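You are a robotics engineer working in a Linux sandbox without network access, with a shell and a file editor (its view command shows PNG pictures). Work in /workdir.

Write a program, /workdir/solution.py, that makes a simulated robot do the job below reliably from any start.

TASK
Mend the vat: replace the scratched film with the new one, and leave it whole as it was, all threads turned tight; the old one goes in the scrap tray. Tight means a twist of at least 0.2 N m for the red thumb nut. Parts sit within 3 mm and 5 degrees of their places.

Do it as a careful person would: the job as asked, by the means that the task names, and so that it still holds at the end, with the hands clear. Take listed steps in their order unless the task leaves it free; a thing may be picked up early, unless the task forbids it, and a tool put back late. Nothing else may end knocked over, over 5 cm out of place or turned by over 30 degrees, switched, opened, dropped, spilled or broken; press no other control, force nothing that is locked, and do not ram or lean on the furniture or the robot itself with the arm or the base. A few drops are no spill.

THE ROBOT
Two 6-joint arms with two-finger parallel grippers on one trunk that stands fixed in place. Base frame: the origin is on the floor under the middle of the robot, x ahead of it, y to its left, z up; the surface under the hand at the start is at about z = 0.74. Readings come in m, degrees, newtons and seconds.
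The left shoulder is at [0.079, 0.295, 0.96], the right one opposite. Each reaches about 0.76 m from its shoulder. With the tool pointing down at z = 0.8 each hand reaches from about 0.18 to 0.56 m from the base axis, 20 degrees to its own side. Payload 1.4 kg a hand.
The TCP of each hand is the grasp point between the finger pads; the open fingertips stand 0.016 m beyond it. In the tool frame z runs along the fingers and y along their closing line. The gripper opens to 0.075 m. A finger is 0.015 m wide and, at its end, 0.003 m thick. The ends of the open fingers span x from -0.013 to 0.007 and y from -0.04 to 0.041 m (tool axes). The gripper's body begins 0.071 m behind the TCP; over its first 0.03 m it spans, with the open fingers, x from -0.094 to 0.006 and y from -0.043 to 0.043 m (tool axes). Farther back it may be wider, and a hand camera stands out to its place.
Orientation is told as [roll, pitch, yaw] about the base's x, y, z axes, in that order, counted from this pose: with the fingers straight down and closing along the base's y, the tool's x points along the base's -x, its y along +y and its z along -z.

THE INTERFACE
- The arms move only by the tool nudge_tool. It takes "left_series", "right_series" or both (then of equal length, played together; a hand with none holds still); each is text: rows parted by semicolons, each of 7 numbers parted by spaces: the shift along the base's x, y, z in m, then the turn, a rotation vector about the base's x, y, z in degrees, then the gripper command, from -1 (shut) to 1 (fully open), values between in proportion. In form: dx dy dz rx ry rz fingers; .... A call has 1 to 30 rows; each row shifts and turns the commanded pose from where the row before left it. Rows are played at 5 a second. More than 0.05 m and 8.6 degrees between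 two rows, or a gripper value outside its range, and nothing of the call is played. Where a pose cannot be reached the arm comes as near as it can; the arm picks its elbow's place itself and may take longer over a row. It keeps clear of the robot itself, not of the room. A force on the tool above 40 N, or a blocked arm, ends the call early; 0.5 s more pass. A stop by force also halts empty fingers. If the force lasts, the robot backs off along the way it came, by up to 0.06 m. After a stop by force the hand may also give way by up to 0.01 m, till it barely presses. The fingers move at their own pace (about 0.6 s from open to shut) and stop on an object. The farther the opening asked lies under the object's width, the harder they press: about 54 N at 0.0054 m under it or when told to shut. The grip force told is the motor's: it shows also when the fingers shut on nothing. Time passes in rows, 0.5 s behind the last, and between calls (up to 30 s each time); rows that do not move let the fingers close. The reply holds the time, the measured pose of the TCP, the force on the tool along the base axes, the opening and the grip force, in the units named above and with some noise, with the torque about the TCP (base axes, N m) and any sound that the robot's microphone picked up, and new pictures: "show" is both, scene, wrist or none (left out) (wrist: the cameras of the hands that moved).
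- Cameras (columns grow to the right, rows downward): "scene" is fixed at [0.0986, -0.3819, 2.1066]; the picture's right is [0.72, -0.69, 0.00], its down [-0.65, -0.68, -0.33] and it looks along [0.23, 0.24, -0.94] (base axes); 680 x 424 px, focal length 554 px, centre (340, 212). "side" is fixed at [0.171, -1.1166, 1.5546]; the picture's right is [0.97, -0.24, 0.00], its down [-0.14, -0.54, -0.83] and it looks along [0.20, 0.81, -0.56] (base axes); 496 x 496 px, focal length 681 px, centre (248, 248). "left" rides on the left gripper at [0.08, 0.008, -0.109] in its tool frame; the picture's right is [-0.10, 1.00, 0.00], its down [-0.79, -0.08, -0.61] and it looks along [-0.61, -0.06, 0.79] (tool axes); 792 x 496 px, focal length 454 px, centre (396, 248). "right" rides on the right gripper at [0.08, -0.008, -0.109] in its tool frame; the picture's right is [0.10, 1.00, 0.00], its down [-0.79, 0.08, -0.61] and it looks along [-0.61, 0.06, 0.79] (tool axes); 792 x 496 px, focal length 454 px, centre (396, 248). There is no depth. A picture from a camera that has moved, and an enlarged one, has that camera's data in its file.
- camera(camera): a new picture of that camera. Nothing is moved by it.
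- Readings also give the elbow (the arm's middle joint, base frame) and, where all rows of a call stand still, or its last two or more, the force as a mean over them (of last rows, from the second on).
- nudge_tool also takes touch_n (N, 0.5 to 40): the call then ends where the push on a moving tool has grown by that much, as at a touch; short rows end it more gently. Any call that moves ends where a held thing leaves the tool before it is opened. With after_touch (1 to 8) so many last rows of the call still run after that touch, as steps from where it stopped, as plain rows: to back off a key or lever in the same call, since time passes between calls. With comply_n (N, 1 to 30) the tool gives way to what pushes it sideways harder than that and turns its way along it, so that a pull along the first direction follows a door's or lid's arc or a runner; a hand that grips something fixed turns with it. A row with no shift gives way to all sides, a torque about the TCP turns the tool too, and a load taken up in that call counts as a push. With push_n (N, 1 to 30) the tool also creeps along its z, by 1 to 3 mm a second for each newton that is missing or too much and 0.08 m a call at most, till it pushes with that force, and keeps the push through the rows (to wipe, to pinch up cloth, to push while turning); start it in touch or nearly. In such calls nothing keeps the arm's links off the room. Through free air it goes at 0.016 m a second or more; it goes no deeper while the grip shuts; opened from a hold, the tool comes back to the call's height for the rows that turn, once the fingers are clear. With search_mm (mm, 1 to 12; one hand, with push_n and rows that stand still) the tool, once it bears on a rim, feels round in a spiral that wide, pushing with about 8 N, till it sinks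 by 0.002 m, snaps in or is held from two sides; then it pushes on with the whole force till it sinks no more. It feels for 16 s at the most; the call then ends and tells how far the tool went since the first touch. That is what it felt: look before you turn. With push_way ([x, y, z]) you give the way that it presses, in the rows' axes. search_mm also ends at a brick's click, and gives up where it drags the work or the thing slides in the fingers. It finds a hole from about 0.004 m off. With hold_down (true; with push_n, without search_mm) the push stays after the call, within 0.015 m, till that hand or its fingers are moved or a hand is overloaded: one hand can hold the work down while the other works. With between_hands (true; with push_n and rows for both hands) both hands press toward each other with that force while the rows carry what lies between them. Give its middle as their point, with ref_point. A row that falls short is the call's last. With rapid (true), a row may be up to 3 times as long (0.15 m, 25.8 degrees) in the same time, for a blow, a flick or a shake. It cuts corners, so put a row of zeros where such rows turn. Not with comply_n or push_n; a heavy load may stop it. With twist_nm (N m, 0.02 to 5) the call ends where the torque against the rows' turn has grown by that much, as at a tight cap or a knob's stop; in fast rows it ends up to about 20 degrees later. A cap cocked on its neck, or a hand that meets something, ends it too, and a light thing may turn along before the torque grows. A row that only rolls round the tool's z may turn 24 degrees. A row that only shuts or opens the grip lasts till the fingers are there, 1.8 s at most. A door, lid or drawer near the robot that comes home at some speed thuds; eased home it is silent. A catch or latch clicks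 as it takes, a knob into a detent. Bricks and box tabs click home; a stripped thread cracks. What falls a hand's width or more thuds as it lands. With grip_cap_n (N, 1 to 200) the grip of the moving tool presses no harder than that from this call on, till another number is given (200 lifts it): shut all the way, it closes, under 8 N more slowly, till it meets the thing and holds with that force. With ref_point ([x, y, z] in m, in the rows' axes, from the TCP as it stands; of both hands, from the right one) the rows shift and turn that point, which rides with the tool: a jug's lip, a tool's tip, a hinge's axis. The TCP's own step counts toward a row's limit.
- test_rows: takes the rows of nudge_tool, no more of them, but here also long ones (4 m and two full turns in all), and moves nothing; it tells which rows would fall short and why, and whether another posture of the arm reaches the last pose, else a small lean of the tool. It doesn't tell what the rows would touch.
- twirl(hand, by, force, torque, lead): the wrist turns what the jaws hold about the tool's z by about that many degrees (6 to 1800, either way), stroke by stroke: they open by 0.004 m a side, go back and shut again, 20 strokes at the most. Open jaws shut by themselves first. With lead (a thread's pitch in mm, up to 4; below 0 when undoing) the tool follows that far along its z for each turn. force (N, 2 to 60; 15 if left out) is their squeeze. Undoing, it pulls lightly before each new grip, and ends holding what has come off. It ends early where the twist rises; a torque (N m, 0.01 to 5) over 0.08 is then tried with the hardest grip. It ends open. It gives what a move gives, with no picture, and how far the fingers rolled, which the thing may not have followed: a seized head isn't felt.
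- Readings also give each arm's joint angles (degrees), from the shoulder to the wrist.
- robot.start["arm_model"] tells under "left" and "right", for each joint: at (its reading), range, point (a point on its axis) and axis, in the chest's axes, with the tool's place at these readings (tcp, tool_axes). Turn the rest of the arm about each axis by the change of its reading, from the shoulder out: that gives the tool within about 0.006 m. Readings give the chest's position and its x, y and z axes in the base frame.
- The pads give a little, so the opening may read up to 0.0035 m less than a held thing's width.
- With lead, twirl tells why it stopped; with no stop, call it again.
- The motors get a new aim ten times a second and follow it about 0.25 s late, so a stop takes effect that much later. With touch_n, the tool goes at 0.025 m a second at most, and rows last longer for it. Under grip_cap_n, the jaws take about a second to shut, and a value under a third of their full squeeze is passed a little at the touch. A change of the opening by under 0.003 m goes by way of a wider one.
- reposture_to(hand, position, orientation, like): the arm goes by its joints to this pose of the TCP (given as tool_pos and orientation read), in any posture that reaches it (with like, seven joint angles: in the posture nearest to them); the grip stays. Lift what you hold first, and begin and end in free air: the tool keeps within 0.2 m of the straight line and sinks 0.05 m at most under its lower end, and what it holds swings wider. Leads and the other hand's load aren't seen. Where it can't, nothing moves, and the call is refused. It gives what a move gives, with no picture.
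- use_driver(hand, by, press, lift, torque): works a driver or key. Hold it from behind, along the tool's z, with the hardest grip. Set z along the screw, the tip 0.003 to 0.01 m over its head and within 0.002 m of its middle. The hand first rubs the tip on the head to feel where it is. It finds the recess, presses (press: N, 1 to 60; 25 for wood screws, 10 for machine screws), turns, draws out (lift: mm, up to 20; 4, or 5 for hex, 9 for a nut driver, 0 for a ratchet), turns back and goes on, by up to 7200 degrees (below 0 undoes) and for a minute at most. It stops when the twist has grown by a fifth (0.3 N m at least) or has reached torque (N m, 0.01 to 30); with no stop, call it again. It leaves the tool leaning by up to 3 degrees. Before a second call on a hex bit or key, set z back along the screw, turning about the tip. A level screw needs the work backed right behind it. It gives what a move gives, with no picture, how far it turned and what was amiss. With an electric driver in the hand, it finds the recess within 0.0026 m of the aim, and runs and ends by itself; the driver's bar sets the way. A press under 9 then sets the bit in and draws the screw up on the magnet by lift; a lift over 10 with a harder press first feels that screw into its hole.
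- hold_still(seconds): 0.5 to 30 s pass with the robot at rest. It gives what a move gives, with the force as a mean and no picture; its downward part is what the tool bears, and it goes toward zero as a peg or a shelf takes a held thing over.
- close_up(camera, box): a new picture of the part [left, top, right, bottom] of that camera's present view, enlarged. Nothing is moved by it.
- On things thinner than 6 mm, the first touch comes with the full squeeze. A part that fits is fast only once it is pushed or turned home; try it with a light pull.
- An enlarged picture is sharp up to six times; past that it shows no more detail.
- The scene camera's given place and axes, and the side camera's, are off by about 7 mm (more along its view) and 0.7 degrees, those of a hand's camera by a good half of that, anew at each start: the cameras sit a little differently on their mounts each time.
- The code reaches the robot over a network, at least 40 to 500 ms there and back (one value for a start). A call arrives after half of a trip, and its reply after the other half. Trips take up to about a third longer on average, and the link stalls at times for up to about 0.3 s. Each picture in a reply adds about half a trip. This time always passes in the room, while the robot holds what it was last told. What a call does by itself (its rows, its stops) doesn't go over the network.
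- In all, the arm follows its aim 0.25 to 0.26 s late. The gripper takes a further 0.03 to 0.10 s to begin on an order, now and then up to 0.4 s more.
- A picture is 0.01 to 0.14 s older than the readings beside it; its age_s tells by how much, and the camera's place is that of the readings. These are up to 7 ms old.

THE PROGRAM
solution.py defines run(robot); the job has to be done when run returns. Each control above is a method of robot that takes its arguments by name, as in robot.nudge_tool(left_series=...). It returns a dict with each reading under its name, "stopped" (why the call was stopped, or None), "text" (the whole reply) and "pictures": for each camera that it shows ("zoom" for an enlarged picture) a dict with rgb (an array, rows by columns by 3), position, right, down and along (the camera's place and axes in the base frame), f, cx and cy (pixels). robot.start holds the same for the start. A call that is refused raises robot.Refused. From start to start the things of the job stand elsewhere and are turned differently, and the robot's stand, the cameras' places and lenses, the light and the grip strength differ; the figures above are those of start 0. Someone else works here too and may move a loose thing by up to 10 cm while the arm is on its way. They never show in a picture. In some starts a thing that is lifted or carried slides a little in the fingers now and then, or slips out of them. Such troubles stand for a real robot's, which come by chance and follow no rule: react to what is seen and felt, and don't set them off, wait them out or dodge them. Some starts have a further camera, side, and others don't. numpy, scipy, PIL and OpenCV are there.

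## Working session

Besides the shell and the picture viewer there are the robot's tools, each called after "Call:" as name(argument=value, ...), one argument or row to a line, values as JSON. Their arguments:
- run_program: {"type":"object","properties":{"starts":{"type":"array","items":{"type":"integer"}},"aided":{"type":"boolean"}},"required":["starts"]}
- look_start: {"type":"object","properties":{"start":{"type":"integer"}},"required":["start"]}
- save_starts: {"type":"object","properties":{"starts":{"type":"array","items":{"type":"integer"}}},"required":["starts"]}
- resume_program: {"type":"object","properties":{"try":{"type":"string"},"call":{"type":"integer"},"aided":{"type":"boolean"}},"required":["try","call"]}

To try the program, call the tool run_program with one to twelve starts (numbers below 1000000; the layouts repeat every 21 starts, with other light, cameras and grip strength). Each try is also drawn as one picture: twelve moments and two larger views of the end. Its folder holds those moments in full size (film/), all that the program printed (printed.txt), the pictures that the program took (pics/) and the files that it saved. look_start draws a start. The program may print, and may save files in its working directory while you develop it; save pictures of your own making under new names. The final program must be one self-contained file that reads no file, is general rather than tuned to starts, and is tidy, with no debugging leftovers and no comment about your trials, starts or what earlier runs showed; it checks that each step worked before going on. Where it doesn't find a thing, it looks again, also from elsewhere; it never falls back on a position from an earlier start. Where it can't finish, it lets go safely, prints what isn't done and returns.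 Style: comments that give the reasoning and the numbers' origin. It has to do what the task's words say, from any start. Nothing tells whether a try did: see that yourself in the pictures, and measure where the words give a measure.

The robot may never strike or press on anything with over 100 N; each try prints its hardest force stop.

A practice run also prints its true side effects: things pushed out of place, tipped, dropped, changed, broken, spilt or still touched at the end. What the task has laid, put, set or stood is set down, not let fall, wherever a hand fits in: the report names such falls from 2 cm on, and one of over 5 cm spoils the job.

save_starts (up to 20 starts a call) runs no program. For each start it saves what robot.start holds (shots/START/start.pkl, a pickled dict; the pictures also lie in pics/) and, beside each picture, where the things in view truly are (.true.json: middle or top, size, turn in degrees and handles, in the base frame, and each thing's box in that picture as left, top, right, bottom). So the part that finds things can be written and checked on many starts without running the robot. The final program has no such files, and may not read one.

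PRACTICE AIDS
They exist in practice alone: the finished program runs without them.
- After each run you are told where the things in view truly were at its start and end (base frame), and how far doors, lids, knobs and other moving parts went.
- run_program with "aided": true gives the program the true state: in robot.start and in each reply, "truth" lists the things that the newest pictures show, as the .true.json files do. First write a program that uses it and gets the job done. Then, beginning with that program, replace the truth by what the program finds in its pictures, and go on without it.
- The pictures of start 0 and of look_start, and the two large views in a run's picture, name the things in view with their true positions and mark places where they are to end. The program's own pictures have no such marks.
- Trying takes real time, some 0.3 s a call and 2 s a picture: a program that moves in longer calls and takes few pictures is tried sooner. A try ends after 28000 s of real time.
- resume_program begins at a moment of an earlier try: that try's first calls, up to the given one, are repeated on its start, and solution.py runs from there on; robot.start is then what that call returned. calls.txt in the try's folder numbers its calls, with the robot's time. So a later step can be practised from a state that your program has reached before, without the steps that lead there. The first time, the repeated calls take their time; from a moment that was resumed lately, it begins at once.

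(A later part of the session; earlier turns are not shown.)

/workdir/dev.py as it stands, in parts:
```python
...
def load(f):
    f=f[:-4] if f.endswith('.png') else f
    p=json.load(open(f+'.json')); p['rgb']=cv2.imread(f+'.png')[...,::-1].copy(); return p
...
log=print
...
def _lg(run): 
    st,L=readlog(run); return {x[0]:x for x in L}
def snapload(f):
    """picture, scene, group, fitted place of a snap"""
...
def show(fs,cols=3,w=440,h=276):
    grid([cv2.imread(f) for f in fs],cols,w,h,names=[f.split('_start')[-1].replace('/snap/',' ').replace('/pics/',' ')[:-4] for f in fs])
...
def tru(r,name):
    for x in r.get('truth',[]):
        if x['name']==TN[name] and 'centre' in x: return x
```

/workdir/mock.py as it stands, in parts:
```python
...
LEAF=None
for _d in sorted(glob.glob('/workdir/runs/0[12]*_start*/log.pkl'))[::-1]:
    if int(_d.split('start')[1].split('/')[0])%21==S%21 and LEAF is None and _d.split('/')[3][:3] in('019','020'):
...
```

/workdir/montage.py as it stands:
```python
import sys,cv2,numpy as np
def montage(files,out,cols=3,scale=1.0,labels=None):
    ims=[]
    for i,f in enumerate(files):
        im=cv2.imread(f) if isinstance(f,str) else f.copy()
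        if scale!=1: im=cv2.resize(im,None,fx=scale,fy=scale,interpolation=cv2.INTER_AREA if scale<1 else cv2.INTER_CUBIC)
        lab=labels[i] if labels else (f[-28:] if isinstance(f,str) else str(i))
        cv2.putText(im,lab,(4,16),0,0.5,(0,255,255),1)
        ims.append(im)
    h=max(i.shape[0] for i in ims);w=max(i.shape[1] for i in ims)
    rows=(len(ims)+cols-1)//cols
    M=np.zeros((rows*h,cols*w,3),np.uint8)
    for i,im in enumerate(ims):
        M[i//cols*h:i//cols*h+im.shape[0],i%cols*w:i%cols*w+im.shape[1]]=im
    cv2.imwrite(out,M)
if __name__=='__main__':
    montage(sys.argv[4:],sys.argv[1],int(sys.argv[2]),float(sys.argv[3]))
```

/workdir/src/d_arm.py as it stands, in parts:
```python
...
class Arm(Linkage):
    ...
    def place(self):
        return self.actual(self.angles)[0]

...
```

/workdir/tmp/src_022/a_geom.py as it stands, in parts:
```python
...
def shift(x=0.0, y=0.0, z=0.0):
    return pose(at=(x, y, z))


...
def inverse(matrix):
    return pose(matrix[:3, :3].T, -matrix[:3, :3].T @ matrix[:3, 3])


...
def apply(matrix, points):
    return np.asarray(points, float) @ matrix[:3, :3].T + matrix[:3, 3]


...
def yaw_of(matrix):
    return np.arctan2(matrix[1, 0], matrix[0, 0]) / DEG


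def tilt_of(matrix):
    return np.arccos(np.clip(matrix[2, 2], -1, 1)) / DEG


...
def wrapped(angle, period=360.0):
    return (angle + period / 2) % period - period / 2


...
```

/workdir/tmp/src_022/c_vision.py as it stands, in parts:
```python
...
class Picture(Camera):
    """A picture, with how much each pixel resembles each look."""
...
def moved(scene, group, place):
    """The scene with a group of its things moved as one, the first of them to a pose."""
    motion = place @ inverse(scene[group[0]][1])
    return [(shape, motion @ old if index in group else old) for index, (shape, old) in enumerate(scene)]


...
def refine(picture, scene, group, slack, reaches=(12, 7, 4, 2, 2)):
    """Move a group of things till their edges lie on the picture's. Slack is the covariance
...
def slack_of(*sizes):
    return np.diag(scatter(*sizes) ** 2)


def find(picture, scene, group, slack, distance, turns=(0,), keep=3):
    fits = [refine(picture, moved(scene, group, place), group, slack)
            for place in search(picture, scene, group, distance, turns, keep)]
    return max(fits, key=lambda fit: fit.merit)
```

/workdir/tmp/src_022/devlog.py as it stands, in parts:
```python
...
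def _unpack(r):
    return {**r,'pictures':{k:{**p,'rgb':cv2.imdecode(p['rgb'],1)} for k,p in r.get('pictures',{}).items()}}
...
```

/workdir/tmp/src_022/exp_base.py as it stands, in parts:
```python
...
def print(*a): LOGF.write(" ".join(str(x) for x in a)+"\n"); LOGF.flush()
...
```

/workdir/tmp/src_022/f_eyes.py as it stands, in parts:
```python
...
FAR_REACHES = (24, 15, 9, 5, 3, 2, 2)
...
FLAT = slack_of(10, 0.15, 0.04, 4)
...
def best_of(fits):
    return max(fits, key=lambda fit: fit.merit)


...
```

```bash
cd /workdir/runs && for r in 025_start70 026_start19; do echo "#### $r"; awk '/STEP 10/,/STEP 11/' $r/out.txt | grep -E "holes|^see|^load|TROUB|took|part" | cut -c1-150 | tail -22; done; cd /workdir; cat > tmp/t.py <<'E'
exec(open('/workdir/dev.py').read())
for run,ns in (('runs/025_start70',None),('runs/026_start19',None)):
    L=_lg(run)
    for f in sorted(glob.glob(run+'/snap/*new_film_load.pkl')):
        n=int(f.split('/snap/')[1][:4])
        _,_,_,fit=pickle.load(open(f,'rb'))
        fb=glob.glob(run+'/snap/%04d_base.pkl'%n)
        if not fb: continue
        b=pickle.load(open(fb[0],'rb'))[3]
        r=L[n][3]; tf,tb=tru(r,'new film'),tru(r,'base')
        if not tf or not tb: print(n,'no truth'); continue
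        ef=(apply(fit,(0,0,.005))-tf['centre'])*1000; eb=(b[:3,3]-tb['centre'])*1000
        print(n,'film err',ef.round(1),round(wrapped(yaw_of(fit)-tf['yaw'],180),1),'tilt',round(tilt_of(fit),1),tf.get('foot_top_z'),'base err',eb[:2].round(1),round(wrapped(yaw_of(b)-tb['yaw'],180),1),'rel',(ef-eb)[:2].round(1))
E
python3 tmp/t.py | head -40
```

```text
#### 025_start70
see 431 base 0.42 248 [-0.24 -1.06 0.01 -0. -0. -0.11]
holes 49 [[-1.38 2.42 58.74] [-1.38 3.03 58.68]]
TROUBLE put on the new film the new film does not go onto the studs
see 447 new film 0.63 321 [-0.42 1.73 -0.03 0. 0. 0.19]
see 462 new film 0.64 317 [-1.3 1.5 -0.02 0. 0. -0.3 ]
467 870.0 l took new film miss [-0.5 0. -1. 0. -0.1 0. ] F [-1.2, 0.0, 0.1] tz -0.01 o 0.0114
load 471 new film 0.6 0.55 231 [-1.63 -0.32 -2.35 -3.04 -0.09 -0.28]
see 471 base 0.46 265 [ 0.13 -1.68 0.01 -0. -0. -0.08]
holes 49 [[ 1.57 0.75 58.1 ] [ 1.57 1.06 58.42]]
load 479 new film 0.6 0.58 256 [ 0.51 0.36 0.49 2.64 -0.69 -0.07]
see 479 base 0.57 170 [ 0.38 -0.56 0.01 -0. -0. 0.08]
holes 49 [[ 1.25 0.86 57.59] [ 1.25 0.77 57.4 ]]
load 487 new film 0.54 0.6 245 [ 0.04 0.14 0.89 1.16 -0.59 0.05]
see 487 base 0.56 177 [-0.23 -0.38 0.01 -0. -0. -0.01]
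holes 49 [[ 3.21 0.93 58.25] [ 3.21 1.02 58.58]]
load 493 new film 0.54 0.61 218 [ 0.23 -0.15 -0.62 0.43 -0.68 0.16]
see 493 base 0.55 178 [-0.44 0.13 0.01 -0. -0. -0.05]
holes 49 [[-2.71 -1.48 48.99] [-2.71 -1.07 49.24]]
holes 37 [[-2.69 -1.17 36.38] [-2.68 -0.75 37. ]]
holes -2 [[-2.51 -0.11 1.94] [-2.51 -0.04 1.59]]
see 505 base 0.67 428 [-1.06 0.33 0.01 -0.01 -0. -0.07]
part 505 new film 0.65 359 [-0.02 0. -0. 0.05 -0.13 -0.04]
#### 026_start19
holes 49 [[-2.6 2.14 56.89] [-2.6 1.99 55.99]]
TROUBLE put on the new film the new film does not go onto the studs
see 521 new film 0.68 328 [ 2.9 -0.28 0.37 0.01 0.02 0.64]
see 534 new film 0.71 332 [ 0.6 0.27 0.06 0. 0. -0.24]
541 980.2 l took new film miss [-0.5 -0.4 -0.5 -0.1 -0. 0.1] F [0.1, 0.0, 0.7] tz 0.01 o 0.0115
load 545 new film 0.53 0.55 201 [ 1.71 -1.07 -1.19 -3.85 0.97 0.59]
see 545 base 0.52 173 [ 0.57 -0.8 -0.01 -0. 0. -0.33]
holes 49 [[ 0.98 -1.36 48.72] [ 0.98 -1.41 48.5 ]]
holes 37 [[ 0.76 -1.73 36.91] [ 0.76 -2.11 36.63]]
holes -2 [[ 0.76 -2.43 4.8 ] [ 0.76 -2.82 4.55]]
load 555 new film 0.49 0.56 194 [-0.74 0.14 -0.8 0.55 0.2 -0.09]
see 555 base 0.6 199 [-0.03 0.7 -0.02 -0. 0. -0.12]
holes 49 [[-0.3 -1.39 48.97] [-0.3 -1.89 48.84]]
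holes 37 [[ 0.05 -2.11 35.95] [ 0.05 -2.27 35.87]]
holes -2 [[-0.89 -1.39 3.49] [-0.89 -1.9 3.41]]
load 564 new film 0.48 0.54 192 [-0.24 0.14 -0.53 0.17 0.25 0.04]
see 564 base 0.59 215 [ 0.09 0.44 0.02 -0. -0. -0.02]
holes 49 [[ 0.61 -0.84 47.55] [ 0.61 -0.43 47.31]]
holes 37 [[ 0.88 -0.86 34.82] [ 0.89 -0.16 35.35]]
holes -2 [[-0.26 -0.59 2.45] [-0.26 -0.22 2.64]]
see 577 base 0.53 420 [ 0.21 0.97 0.01 0. 0. -0.21]
part 577 new film 0.61 324 [ 0.16 0.11 0.14 -0.02 0.07 0.06]
351 film err [ 0.6 -0.5  1.6] -0.3 tilt 0.7 [0.827, 0.84] base err [ 0.6 -3. ] 0.1 rel [0.  2.6]
366 film err [0.4 0.3 0.8] -0.1 tilt 0.5 [0.818, 0.83] base err [ 0.6 -2.4] 0.2 rel [-0.2  2.7]
379 film err [1.  0.2 1.2] 0.1 tilt 0.9 [0.819, 0.833] base err [ 0.3 -2.4] 0.3 rel [0.7 2.7]
386 film err [0.6 0.2 1.2] 0.4 tilt 0.3 [0.818, 0.831] base err [ 0.4 -2.6] 0.2 rel [0.2 2.9]
393 film err [1.1 0.9 0.9] 0.1 tilt 0.6 [0.818, 0.831] base err [ 0.8 -2.2] 0.3 rel [0.3 3.1]
402 film err [ 0.8 -0.   1.4] 0.5 tilt 0.4 [0.818, 0.831] base err [ 0.8 -2.4] 0.3 rel [0.1 2.4]
408 film err [1.2 0.2 1.2] 0.4 tilt 0.7 [0.817, 0.83] base err [ 0.7 -2.5] 0.2 rel [0.5 2.7]
416 film err [ 0.2 -0.   1.4] -0.6 tilt 0.4 [0.817, 0.831] base err [ 0.4 -2.9] 0.2 rel [-0.2  2.8]
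423 film err [0.7 2.  1.5] 0.2 tilt 0.3 [0.816, 0.832] base err [ 0.7 -1.9] 0.2 rel [0.  3.8]
431 film err [0.8 0.1 1.8] -0.2 tilt 0.8 [0.816, 0.828] base err [ 0.4 -2.9] 0.1 rel [0.3 3. ]
471 film err [0.5 1.2 2.6] -0.2 tilt 3.3 [0.823, 0.835] base err [ 0.4 -2.2] 0.1 rel [0.  3.5]
479 film err [1.1 0.6 1.8] 0.0 tilt 2.7 [0.815, 0.833] base err [ 0.8 -2.8] 0.2 rel [0.2 3.4]
487 film err [ 0.9 -0.3  1.6] 0.1 tilt 1.3 [0.817, 0.832] base err [ 0.6 -3.2] 0.2 rel [0.3 2.9]
493 film err [-0.1  0.1  1. ] 0.4 tilt 0.6 [0.817, 0.829] base err [ 0.2 -3. ] 0.1 rel [-0.2  3.2]
430 film err [ 2.6 -0.1  0.5] 0.6 tilt 0.2 [0.829, 0.84] base err [ 1.8 -2.1] 0.1 rel [0.8 2. ]
437 film err [1.9 0.4 1.2] 0.1 tilt 0.3 [0.817, 0.829] base err [ 1.8 -2. ] 0.0 rel [0.  2.3]
444 film err [2.5 1.3 1.5] 0.1 tilt 0.2 [0.818, 0.83] base err [ 1.8 -1. ] 0.3 rel [0.7 2.3]
451 film err [2.3 1.  1.5] 0.3 tilt 0.2 [0.816, 0.829] base err [ 1.2 -2. ] 0.1 rel [1.1 3. ]
458 film err [3.  1.8 1.1] -0.2 tilt 0.2 [0.816, 0.829] base err [ 2.3 -1. ] 0.2 rel [0.7 2.8]
464 film err [2.2 1.2 1.3] -0.1 tilt 0.0 [0.817, 0.83] base err [ 1.7 -1.3] 0.2 rel [0.5 2.5]
472 film err [2.4 0.6 1.5] 0.3 tilt 0.2 [0.817, 0.829] base err [ 1.5 -1.5] 0.1 rel [0.9 2.1]
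483 film err [2.6 0.8 2.2] -0.1 tilt 0.1 [0.816, 0.828] base err [ 1.3 -2. ] 0.2 rel [1.3 2.7]
491 film err [2.7 1.2 1.8] 0.8 tilt 0.2 [0.818, 0.83] base err [ 1.8 -1. ] 0.3 rel [0.9 2.2]
502 film err [2.8 1.5 1.6] 0.4 tilt 0.2 [0.818, 0.83] base err [ 2.1 -0.9] 0.2 rel [0.7 2.4]
545 film err [ 1.1 -3.   1.8] 0.8 tilt 4.4 [0.82, 0.837] base err [ 2.6 -2. ] 0.0 rel [-1.5 -1. ]
555 film err [ 1.5 -2.4  2. ] 0.0 tilt 0.7 [0.815, 0.831] base err [ 2.5 -1.3] -0.1 rel [-1.1 -1. ]
564 film err [ 1.5 -2.1  1. ] 1.1 tilt 0.2 [0.818, 0.832] base err [ 2.6 -0.9] 0.9 rel [-1.1 -1.2]
```

```bash
cd /workdir; cat > tmp/t2.py <<'E'
exec(open('/workdir/dev.py').read())
fs=['runs/025_start70/snap/0366_base.jpg','runs/025_start70/snap/0366_new_film_load.jpg','runs/026_start19/snap/0437_base.jpg','runs/026_start19/snap/0437_new_film_load.jpg']
show(fs,2,792,496)
E
python3 tmp/t2.py
```

```text
(no output)
```

View /workdir/tmp/m.png

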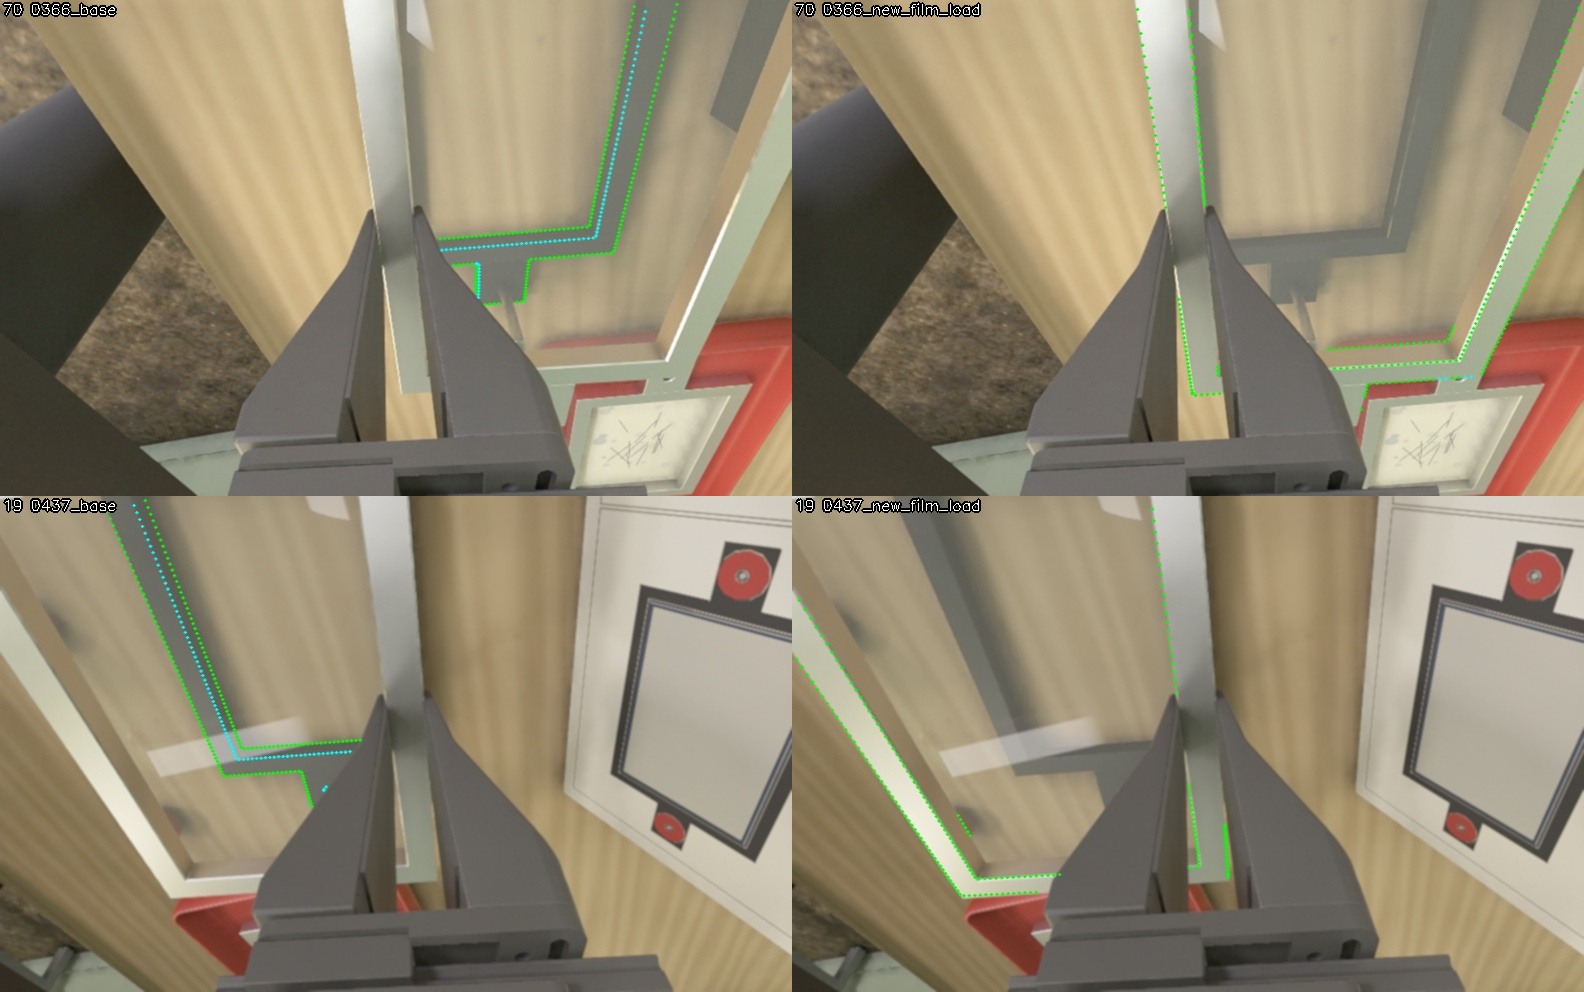

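```bash
cd /workdir; cat > tmp/t.py <<'E'
exec(open('/workdir/dev.py').read())
out=[]
for run in sorted(glob.glob('runs/02[1-6]_start*')):
    if not os.path.exists(run+'/log.pkl'): continue
    L=None
    for name,h in (('new film',.005),('ring',.005),('wall',.014)):
      k=0
      for f in sorted(glob.glob(run+'/snap/*%s_load.pkl'%name.replace(' ','_'))):
        n=int(f.split('/snap/')[1][:4])
        fb=glob.glob(run+'/snap/%04d_base.pkl'%n)
        if not fb: continue
        L=L or _lg(run)
        cam,_,_,fit=pickle.load(open(f,'rb'))
        b=pickle.load(open(fb[0],'rb'))[3]
        r=L[n][3]; tf,tb=tru(r,name),tru(r,'base')
        if not tf or not tb: continue
        ef=(apply(fit,(0,0,h))-tf['centre'])*1000; eb=(b[:3,3]-tb['centre'])*1000
        rel=b[:2,:2].T@(ef-eb)[:2]; c=inverse(b)@cam
        # sign so that +x is the direction in which the camera looks, +y toward the camera's side
        sx=np.sign(c[0,2]); sy=np.sign(c[1,3])
        out.append((run[5:],n,name,k,rel[0]*sx,rel[1]*sy,ef[2],wrapped(yaw_of(fit)-tf['yaw']-yaw_of(b)+tb['yaw'],180),np.degrees(np.arccos(-c[2,2]))))
        k+=1
pickle.dump(out,open('tmp/rel.pkl','wb'))
for name in ('new film','ring','wall'):
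    a=np.array([o[4:] for o in out if o[2]==name and o[3]==0]); print(name,len(a),'mean',a.mean(0),'sd',a.std(0),'max',abs(a).max(0),'corr x,z',np.corrcoef(a[:,0],a[:,2])[0,1].round(2),np.polyfit(a[:,2],a[:,0],1))
    import collections
    c=collections.Counter(o[0] for o in out if o[2]==name); print('  pecks',sorted(c.values()))
E
time python3 tmp/t.py | head -40
```

```text
new film 33 mean [ 3.48  0.36  0.18 -0.53 40.1 ] sd [25.43  1.34  0.68  3.33  5.79] max [147.19   6.5    1.58  19.07  62.27] corr x,z -0.04 [-1.61  3.77]
  pecks [1, 1, 1, 1, 1, 1, 1, 1, 1, 1, 1, 1, 1, 1, 1, 1, 1, 1, 1, 2, 2, 2, 2, 2, 3, 3, 4, 4, 4, 8, 13, 13, 14]
ring 30 mean [-0.79 -0.12  0.79 -0.04 42.96] sd [1.04 0.64 0.49 0.36 8.02] max [ 2.85  1.69  1.56  0.89 67.71] corr x,z -0.56 [-1.18  0.14]
  pecks [1, 1, 1, 1, 1, 1, 1, 1, 1, 1, 1, 1, 1, 1, 1, 1, 1, 1, 1, 1, 1, 1, 1, 2, 2, 3, 3, 4, 4, 6]
wall 32 mean [ 0.07  0.01  0.53  0.01 38.86] sd [0.78 0.68 2.01 0.36 3.67] max [ 1.74  1.62 11.22  0.79 53.11] corr x,z -0.47 [-0.18  0.17]
  pecks [1, 1, 1, 1, 1, 1, 1, 1, 1, 1, 1, 1, 1, 1, 1, 1, 1, 1, 1, 1, 1, 1, 1, 1, 1, 1, 1, 2, 2, 2, 2, 3]
real	0m6.326s
user	0m3.333s
sys	0m0.955s
```

```bash
cd /workdir; python3 - <<'E'
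import pickle,collections
o=pickle.load(open('tmp/rel.pkl','rb'))
c=collections.Counter((x[0],x[2]) for x in o)
for x in o:
    if x[3]==0 and (c[x[0],x[2]]>1 or abs(x[4])>1.6): print(x[0],x[1],x[2],c[x[0],x[2]],*['%.1f'%v for v in x[4:]])
E
```

```text
021_start43 324 new film 2 -0.8 0.9 -0.1 -0.0 37.8
021_start44 321 new film 1 -2.4 0.2 1.4 0.2 37.6
021_start44 347 ring 1 -1.6 -1.2 1.1 0.7 38.2
021_start44 374 wall 3 0.0 -1.0 -0.1 0.0 37.3
021_start50 351 ring 2 -2.6 0.3 1.3 0.0 38.4
021_start55 347 new film 3 -1.5 -3.1 1.4 0.6 52.7
021_start55 434 ring 4 -0.8 -0.1 0.7 0.9 52.7
021_start55 494 wall 2 0.8 0.6 0.5 0.2 37.7
021_start56 308 new film 2 -1.5 0.6 0.9 -0.9 37.9
021_start59 354 new film 13 147.2 6.5 0.1 -19.1 62.3
021_start62 347 new film 8 -1.6 1.3 -0.4 0.6 52.7
021_start62 439 ring 3 -2.2 0.1 1.0 0.2 67.7
022_start48 346 ring 3 -2.9 -1.2 1.1 -0.0 53.2
022_start52 328 new film 4 -2.1 0.7 -0.1 0.3 38.2
022_start52 391 ring 4 -2.5 0.2 1.6 0.1 53.0
022_start59 340 new film 2 -0.3 0.3 -0.1 -0.3 38.1
022_start63 310 new film 1 -1.7 -0.0 1.1 -1.0 37.8
022_start63 341 ring 6 -0.6 0.3 1.1 -0.0 38.0
022_start66 355 new film 1 -2.1 0.4 0.7 -0.4 38.0
022_start66 385 ring 1 -1.6 -0.4 0.6 -0.2 38.0
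022_start72 306 new film 4 -2.4 -0.5 -0.2 -0.4 37.9
022_start72 389 wall 2 1.4 -0.5 0.1 0.8 37.8
022_start74 443 new film 2 2.0 1.0 -1.2 -0.2 37.9
022_start75 317 new film 1 -2.5 0.7 -0.4 -0.5 38.4
022_start75 374 wall 2 -1.3 1.3 11.2 -0.0 37.9
024_start15 255 wall 1 -1.7 0.0 1.5 -0.4 37.8
024_start66 343 new film 1 -1.8 -0.0 0.7 -0.3 37.9
025_start12 324 wall 2 -0.0 0.2 -0.8 0.1 37.6
025_start14 416 wall 1 1.7 -0.4 -1.3 0.5 37.7
025_start15 370 new film 1 -2.1 0.5 1.0 -0.3 38.1
025_start15 402 ring 2 -0.1 -0.5 -0.1 -0.1 37.9
025_start47 365 new film 2 -2.6 -1.3 0.4 2.3 53.1
025_start70 351 new film 14 -2.5 0.4 1.6 -0.4 38.0
025_start9 366 ring 1 -2.1 -0.8 0.9 0.1 53.0
026_start14 344 new film 4 0.0 0.2 0.5 -0.3 37.8
026_start15 338 new film 3 -0.8 -0.3 0.0 -0.0 37.7
026_start19 430 new film 13 -2.1 0.4 0.5 0.5 37.7
```

```bash
cd /workdir/runs; awk '/STEP 10/,/STEP 11/' 025_start47/out.txt | cut -c1-170 | head -14; grep -n -B8 -A6 "TROUBLE" 025_start15/out.txt | cut -c1-170 | head -50; ls 025_start47/snap | grep -E "^03[56]"
```

```text
== STEP 10 put on the new film call 343 t 670.1 real 1772
!! 347 test_rows ["left hand would fall short:row 4 (row 4: the arm would meet the robot's body; short by 0.055 m and 21.0 degrees; another posture of the arm reaches the
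see 352 new film 0.59 315 [-2.36 1.86 0.24 -0. 0. 0.2 ]
settle 6 [ 1.07 -0.11 0.4 0.18 -0.21 -0.11] trim [-0.14 0. -0.02 0.39 0.4 -0.15]
361 696.7 l took new film miss [-0.6 -1. 0. -0.1 0.2 -0. ] F [-0.4, 0.1, -0.4] tz 0.0 o 0.0114
362 701.9 l moved new film miss [-0. -0.9 1. 0.1 -0.1 -0.1] F [-0.9, -0.3, -1.1] tz 0.01 o 0.0114
363 707.1 l moved new film miss [ 0.1 1. -1.8 0. 0.1 -0.2] F [5.2, -1.9, -1.6] tz -0.01 o 0.0114
load 365 new film 0.65 0.66 178 [ 0.2 0.22 0.64 0.81 0.11 -0.11]
loose 0.21 0.41 [ 0.91 6.56 5.57 -0.01 -0.42 1.83]
see 365 base 0.21 208 [ 4.52 -3.34 0.05 -0. 0.01 -1.49]
TROUBLE put on the new film the base is not where it should be
367 712.7 l moved new film miss [-0.7 1.8 -5.9 0.2 0.5 -0.2] F [0.4, 0.5, -1.9] tz 0.0 o 0.0114
368 718.3 l moved new film miss [-1.1 -0.3 -0. 0.2 0.3 -0. ] F [-1.4, -0.2, -1.3] tz 0.01 o 0.0114
369 722.7 l moved new film miss [-1.5 -0.1 2.9 0. 0.3 -0.2] F [-0.8, -0.4, 1.4] tz -0.04 o 0.0114
131-255 562.2 l moved wall miss [ 0.9 0.4 3.7 0.5 -0.2 -0. ] F [1.6, 0.2, -1.9] tz -0.04 o 0.0096
132-see 260 wall 0.68 269 [ 0.81 1.85 0.22 0.01 -0.01 -0.1 ]
133-== STEP 8 take off the sealing ring call 260 t 568.9 real 1608
134-see 269 base 0.83 296 [-0.06 -0.35 0.14 -0. -0.01 -0.08]
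135-settle 2 [-0.47 -0.29 -0.64 0.04 0.09 -0.15] trim [0. 0. 0. 0. 0. 0.]
136-274 599.2 l took ring miss [-0.6 0.6 -0.2 -0.1 -0. -0.1] F [0.7, -0.4, 0.7] tz 0.01 o 0.0114
137-275 602.8 l moved ring miss [-1.4 1.2 0.4 0. 0. 0. ] F [-0.4, 0.0, -0.3] tz 0.01 o 0.0114
138-!! 276 nudge_tool ['stopped:stopped in row 12 (left hand): the held thing left the tool; the commanded pose is now the measured one', 'stopped in row 12 (left hand):t
139:TROUBLE take off the sealing ring stopped in row 12 (left hand): the held thing left the tool; the commanded pose is now the measured one
140-rough 288 ring [(np.float64(0.82), np.int64(444), array([361., 193., 754.]), 11)]
141-inspect 298 ring 0.85 387.5 [360.07 193.47 754.06] -121 10
142-dz -5
143-confirm 302 right nut 0.62 190 [287.24 -30.22 740. ] 45.0 0.1
144-dz -21
145-confirm 303 tray 0.79 347 [ 397.81 -227.45 740. ] -97.4 0.3
--
226-446 958.6 l moved wall miss [-0.1 0.1 1.7 0. -0. -0. ] F [-1.2, 0.5, -1.4] tz -0.08 o 0.0096
227-holes -2 [[-0.98 0.91 -0.28] [-0.98 1.01 -0.16]]
228-see 451 base 0.6 559 [ 0.85 0.96 -0.09 -0.01 0.01 -0.02]
229-part 451 wall 0.82 269 [ 0.12 0.09 -0.29 0.09 -0.08 0. ]
230-== STEP 13 start the left nut call 451 t 965.4 real 2256
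231-see 457 left nut 0.74 189 [-12.64 -17.74 -0.03 0. 0. 0. ]
232-see 460 left nut 0.75 193 [-0.25 -0.83 -0.02 0. 0. -0. ]
233-settle 9 [-5.31 1.24 0.21 0.23 1.12 0.05] trim [ 0.22 1.5 0. -1.5 0.77 0.6 ]
234:TROUBLE start the left nut something is in the way of the left hand
235-dz -15
236-confirm 476 base 0.62 1016 [395.52 100.52 740. ] -99.2 0.3
237-dz -1
238-confirm 477 left nut 0.59 190 [364.47 234.25 740. ] -60.3 0.3
239-dz -1
240-confirm 478 right nut 0.69 191 [287.21 -30.18 740. ] 51.8 0.2
0352_new_film.jpg
0352_new_film.pkl
0365_base.jpg
0365_base.pkl
0365_new_film_load.jpg
0365_new_film_load.pkl
```

```bash
cd /workdir; cat > tmp/t2.py <<'E'
exec(open('/workdir/dev.py').read())
fs=['runs/025_start47/snap/0365_base.jpg','runs/025_start47/snap/0365_new_film_load.jpg','runs/025_start15/snap/0457_left_nut.jpg','runs/025_start15/snap/0460_left_nut.jpg']
show(fs,2,660,413)
pic,scene,group,fit=snapload(fs[0]); r=_lg('runs/025_start47')[365][3]
print(tru(r,'base'),scene[group[0]][1][:3,3],yaw_of(scene[group[0]][1]),fit[:3,3],yaw_of(fit))
for n in (340,352,363): print(n,tru(_lg('runs/025_start47')[n][3],'base'))
E
python3 tmp/t2.py | cut -c1-400; sed -n 234,262p runs/025_start15/out.txt | cut -c1-170
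```

```text
{'name': 'vat bottom frame', 'centre': [0.452, 0.06, 0.774], 'size': [0.236, 0.12, 0.067], 'yaw': -89.0, 'tilt': 0, 'foot_top_z': [0.74, 0.807]} [0.45 0.06 0.74] -89.99795097579673 [0.45 0.06 0.74] -91.49190140182543
340 {'name': 'vat bottom frame', 'centre': [0.452, 0.06, 0.774], 'size': [0.236, 0.12, 0.067], 'yaw': -89.0, 'tilt': 0, 'foot_top_z': [0.74, 0.807]}
352 {'name': 'vat bottom frame', 'centre': [0.452, 0.06, 0.774], 'size': [0.236, 0.12, 0.067], 'yaw': -89.0, 'tilt': 0, 'foot_top_z': [0.74, 0.807]}
363 {'name': 'vat bottom frame', 'centre': [0.452, 0.06, 0.774], 'size': [0.236, 0.12, 0.067], 'yaw': -89.0, 'tilt': 0, 'foot_top_z': [0.74, 0.807]}
TROUBLE start the left nut something is in the way of the left hand
dz -15
confirm 476 base 0.62 1016 [395.52 100.52 740. ] -99.2 0.3
dz -1
confirm 477 left nut 0.59 190 [364.47 234.25 740. ] -60.3 0.3
dz -1
confirm 478 right nut 0.69 191 [287.21 -30.18 740. ] 51.8 0.2
see 484 left nut 0.76 190 [-0.16 2.8 -0.02 0. 0. -0. ]
settle 1 [-0.46 0.09 -0.55 -0.03 0.13 -0.15] trim [0. 0. 0. 0. 0. 0.]
488 1022.3 l took left nut miss [-0.7 0.6 -0.5 0.1 0.2 0.1] F [0.5, -0.2, 0.0] tz -0.02 o 0.0255
489 1026.4 l moved left nut miss [ 1.7 0.3 -0.1 -0. 0.1 0.2] F [0.2, -0.6, 1.1] tz 0.0 o 0.0255
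490 1028.3 l moved left nut miss [ 1.6 -0.5 -1. -0.1 0. 0. ] F [0.2, 0.2, 0.1] tz 0.05 o 0.0255
491 1032.9 l moved left nut miss [ 1.3 -0.2 -1. 0. 0.2 -0. ] F [0.3, 0.4, -0.9] tz 0.0 o 0.0255
load 493 left nut 0.67 0.67 117 [-1.32 0.02 -0.25 0.01 0.03 0. ]
see 493 base 0.47 284 [ 0.43 1.05 -0.37 -0.01 0. -0.23]
settle 2 [ 0.5 0.1 0.57 -0.03 -0.22 0.09] trim [-0. -0.18 0. 0. 0. 0. ]
497 1043.2 l moved left nut miss [ 0.3 0.7 3.9 -0. -0.1 0. ] F [-0.1, 0.0, 0.5] tz 0.01 o 0.0255
nut at [0.3 0.67 5.88]
499 1051.5 l moved left nut miss [ 1.1 -0.1 3.1 0.1 0.1 0.3] F [0.5, 0.6, -0.3] tz 0.04 o 0.0255
500 1053.9 l pull 0.9 miss [-0.3 0.9 -7.1 0.2 0.4 0.2] F [0.2, -0.5, -5.0] tz -0.01 o 0.0255
== STEP 14 start the right nut call 504 t 1060.9 real 2431
see 514 right nut 0.76 188 [-2.44 -1.21 -0.02 -0. -0. 0. ]
settle 0 [-0.04 -0.55 0.2 -0.22 0.08 -0.28] trim [0. 0. 0. 0. 0. 0.]
517 1086.6 r took right nut miss [-0.2 -0.4 -0.1 -0.3 0.1 -0.3] F [-1.0, 0.0, 0.4] tz 0.0 o 0.0258
518 1090.5 r moved right nut miss [ 0. 0.2 -0.2 0.1 -0.3 0.1] F [-1.1, -1.3, -0.2] tz 0.04 o 0.0258
519 1093.5 r moved right nut miss [-0.7 -0.5 -0.4 -0.2 0.2 0. ] F [-0.2, -0.8, -1.1] tz -0.02 o 0.0258
520 1098.1 r moved right nut miss [ 1.6 -1.1 -0.7 0. -0. -0.1] F [2.5, 2.0, -0.5] tz -0.01 o 0.0258
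load 522 right nut 0.58 0.59 121 [-0.01 -0. 0.14 0. -0.04 0. ]
see 522 base 0.49 944 [-0.96 1.72 0.25 0.04 0. -0.13]
```

View /workdir/tmp/m.png

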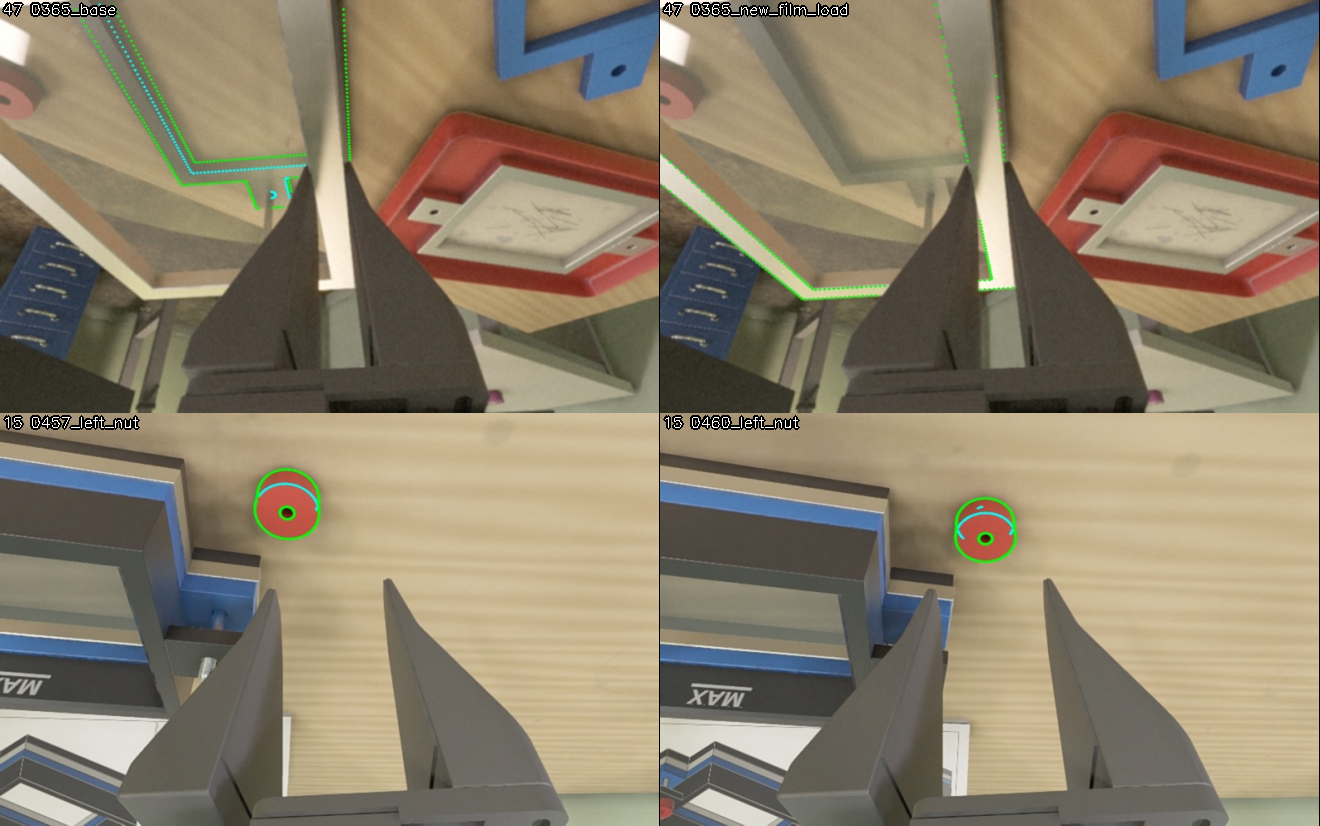

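```bash
cd /workdir/runs; for r in 02[1-6]_start*; do [ -f $r/out.txt ] && grep -A2 -E "^load [0-9]+ new film" $r/out.txt | grep -E "^see [0-9]+ base" | head -1 | awk -v r=$r '{printf "%s %s\n",$4,r}'; done | sort -n | awk '{printf "%s(%s) ",$1,substr($2,10)}'; echo; cat ../tmp/merits.py | head -30; grep -h TROUBLE 02[2-6]_start*/out.txt | cut -c1-130 | sed 's/row [0-9]*/row N/' | sort | uniq -c | sort -rn | head -40
```

```text
0.01(59) 0.21(47) 0.25(55) 0.42(62) 0.43(58) 0.44(56) 0.45(63) 0.45(75) 0.48(14) 0.49(19) 0.54(72) 0.55(19) 0.55(70) 0.57(43) 0.57(16) 0.58(61) 0.59(74) 0.61(52) 0.63(66) 0.63(15) 0.64(66) 0.64(15) 0.65(11) 0.66(11) 0.66(14) 0.66(8) 0.67(50) 0.67(79) 0.68(8) 0.72(59) 0.75(67) 0.79(44) 0.81(48) 
import glob,re,sys,collections
M=collections.defaultdict(list)
for d in sorted(glob.glob(f'runs/{sys.argv[1]}_start*')):
    step='';bad=False
    for l in open(d+'/out.txt'):
        m=re.match(r'== STEP (\d+)',l)
        if m: step=int(m[1]); bad=False
        m=re.match(r'(see|part|load|confirm|view) (\d+) ?([a-z ]*) ([\d.]+) ',l)
        if m and not bad: M[(m[1],m[3],step if m[3]=='base' else 0)].append((float(m[4]),d.split('start')[1],m[2]))
        bad|=l.startswith('TROUBLE')
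for k,v in sorted(M.items()):
    v.sort()
    if v[0][0]<float(sys.argv[2]): print(*k,'n',len(v),'med',v[len(v)//2][0],' '.join('%s(%s:%s)'%x for x in v[:3]))
      6 TROUBLE put the old film in the tray no grip takes the old film to its place
      6 TROUBLE put the old film in the tray left hand out of reach, approached as far as the arm can
      4 TROUBLE work stopped in row N (right hand): the held thing left the tool; the commanded pose is now the measured one
      2 TROUBLE start the left nut the left nut is not where it should be
      2 TROUBLE put on the wall the wall is not where it should be
      2 TROUBLE put on the new film the new film does not go onto the studs
      1 TROUBLE work the nut is not between the fingers
      1 TROUBLE work something is in the way of the left hand
      1 TROUBLE take off the wall stopped in row N (left hand): the held thing left the tool; the commanded pose is now the measured one
      1 TROUBLE take off the sealing ring stopped in row N (left hand): the held thing left the tool; the commanded pose is now the measu
      1 TROUBLE start the left nut something is in the way of the left hand
      1 TROUBLE put on the sealing ring stopped in row N (left hand): the held thing left the tool; the commanded pose is now the measure
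      1 TROUBLE put on the new film the new film is not where it should be
      1 TROUBLE put on the new film the base is not where it should be
```

```bash
cd /workdir; cat > tmp/t3.py <<'E'
exec(open('/workdir/dev.py').read())
o=pickle.load(open('tmp/rel.pkl','rb'))
for x in o:
    if x[2]!='new film' or x[3] or x[0].split('start')[1] not in ('59','47','55','62','58','56','63','75','19','70'): continue
    run='runs/'+x[0]; f=run+'/snap/%04d_base.pkl'%x[1]
    pic,scene,group,fit=snapload(f); r=_lg(run)[x[1]][3]; tb=tru(r,'base')
    d=list(_unpack(r)['pictures'].values())[0]; s=x[0]
    for k in (1,2,3):
        rgb=d['rgb'].astype(np.float32); m=np.median(rgb[pic.wood],0)
        p=Picture({**d,'rgb':np.clip(m+k*(rgb-m),0,255)}); p.place=pic.place
        def go(sc):
            return best_of([refine(p,sc,group,FLAT,FAR_REACHES[1:]),find(p,sc,group,FLAT,0.025,keep=2)])
        ft=go(scene); lo=refine(p,moved(scene,group,ft.place),group,slack_of(5,3,.7,2),FAR_REACHES[1:])
        neg=max(refine(p,moved(scene,group,scene[group[0]][1]@shift(a,b)),group,FLAT,FAR_REACHES[1:]).merit for a,b in ((.04,.035),(-.04,-.035),(.04,-.035),(-.04,.035)))
        s+=' | %.2f (%.1f %.1f %.1f) lo %.2f neg %.2f'%(ft.merit,*((ft.place[:2,3]-tb['centre'][:2])*1000),wrapped(yaw_of(ft.place)-tb['yaw'],180),lo.merit,neg)
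    print(s)
E
python3 tmp/t3.py | head -30
```

```text
021_start55 | 0.29 (4.6 13.4 -0.5) lo 0.46 neg 0.04 | 0.37 (5.4 13.3 -0.3) lo 0.45 neg 0.05 | 0.21 (6.5 13.0 -1.5) lo 0.45 neg 0.09
021_start56 | 0.46 (6.6 -2.7 0.1) lo 0.39 neg 0.04 | 0.54 (6.6 -2.7 0.0) lo 0.49 neg 0.08 | 0.45 (6.5 -2.6 0.1) lo 0.45 neg 0.09
021_start58 | 0.46 (-19.1 2.2 -0.4) lo 0.45 neg 0.06 | 0.68 (-19.0 2.1 -0.4) lo 0.69 neg 0.05 | 0.32 (-13.0 2.4 -1.2) lo 0.36 neg 0.09
021_start59 | 0.02 (15.7 137.5 17.4) lo 0.02 neg 0.01 | 0.13 (17.0 164.3 17.5) lo 0.12 neg 0.08 | 0.19 (17.5 170.9 19.4) lo 0.19 neg 0.22
021_start62 | 0.45 (0.4 13.8 -0.5) lo 0.45 neg 0.06 | 0.60 (0.3 13.9 -0.5) lo 0.59 neg 0.08 | 0.40 (6.2 13.8 -0.7) lo 0.47 neg 0.11
022_start59 | 0.72 (8.6 -9.8 -0.2) lo 0.72 neg 0.06 | 0.45 (8.6 -9.8 -0.2) lo 0.45 neg 0.08 | 0.63 (8.6 -9.8 -0.2) lo 0.63 neg 0.09
022_start63 | 0.45 (-15.6 4.3 0.7) lo 0.45 neg 0.04 | 0.45 (-15.6 4.2 0.7) lo 0.45 neg 0.05 | 0.20 (-11.8 6.6 -2.7) lo 0.22 neg 0.05
022_start75 | 0.45 (-4.6 3.5 1.1) lo 0.48 neg 0.10 | 0.34 (-2.4 3.8 -0.0) lo 0.48 neg 0.16 | 0.34 (0.8 3.6 0.6) lo 0.36 neg 0.11
025_start19 | 0.55 (1.3 -1.4 -0.1) lo 0.56 neg 0.05 | 0.25 (6.0 -5.7 -0.7) lo 0.25 neg 0.08 | 0.57 (1.2 -1.4 -0.2) lo 0.57 neg 0.05
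025_start47 | 0.21 (-0.5 -4.4 -2.5) lo 0.41 neg 0.09 | 0.37 (1.7 -4.1 -1.8) lo 0.45 neg 0.11 | 0.30 (8.0 -3.9 -1.2) lo 0.34 neg 0.10
025_start70 | 0.55 (0.6 -3.0 0.1) lo 0.55 neg 0.06 | 0.58 (0.7 -3.0 0.0) lo 0.60 neg 0.07 | 0.47 (0.4 -2.9 0.0) lo 0.48 neg 0.06
026_start19 | 0.49 (1.8 -2.1 0.1) lo 0.48 neg 0.04 | 0.61 (1.9 -2.0 0.2) lo 0.62 neg 0.04 | 0.64 (1.8 -1.9 0.1) lo 0.64 neg 0.05
```

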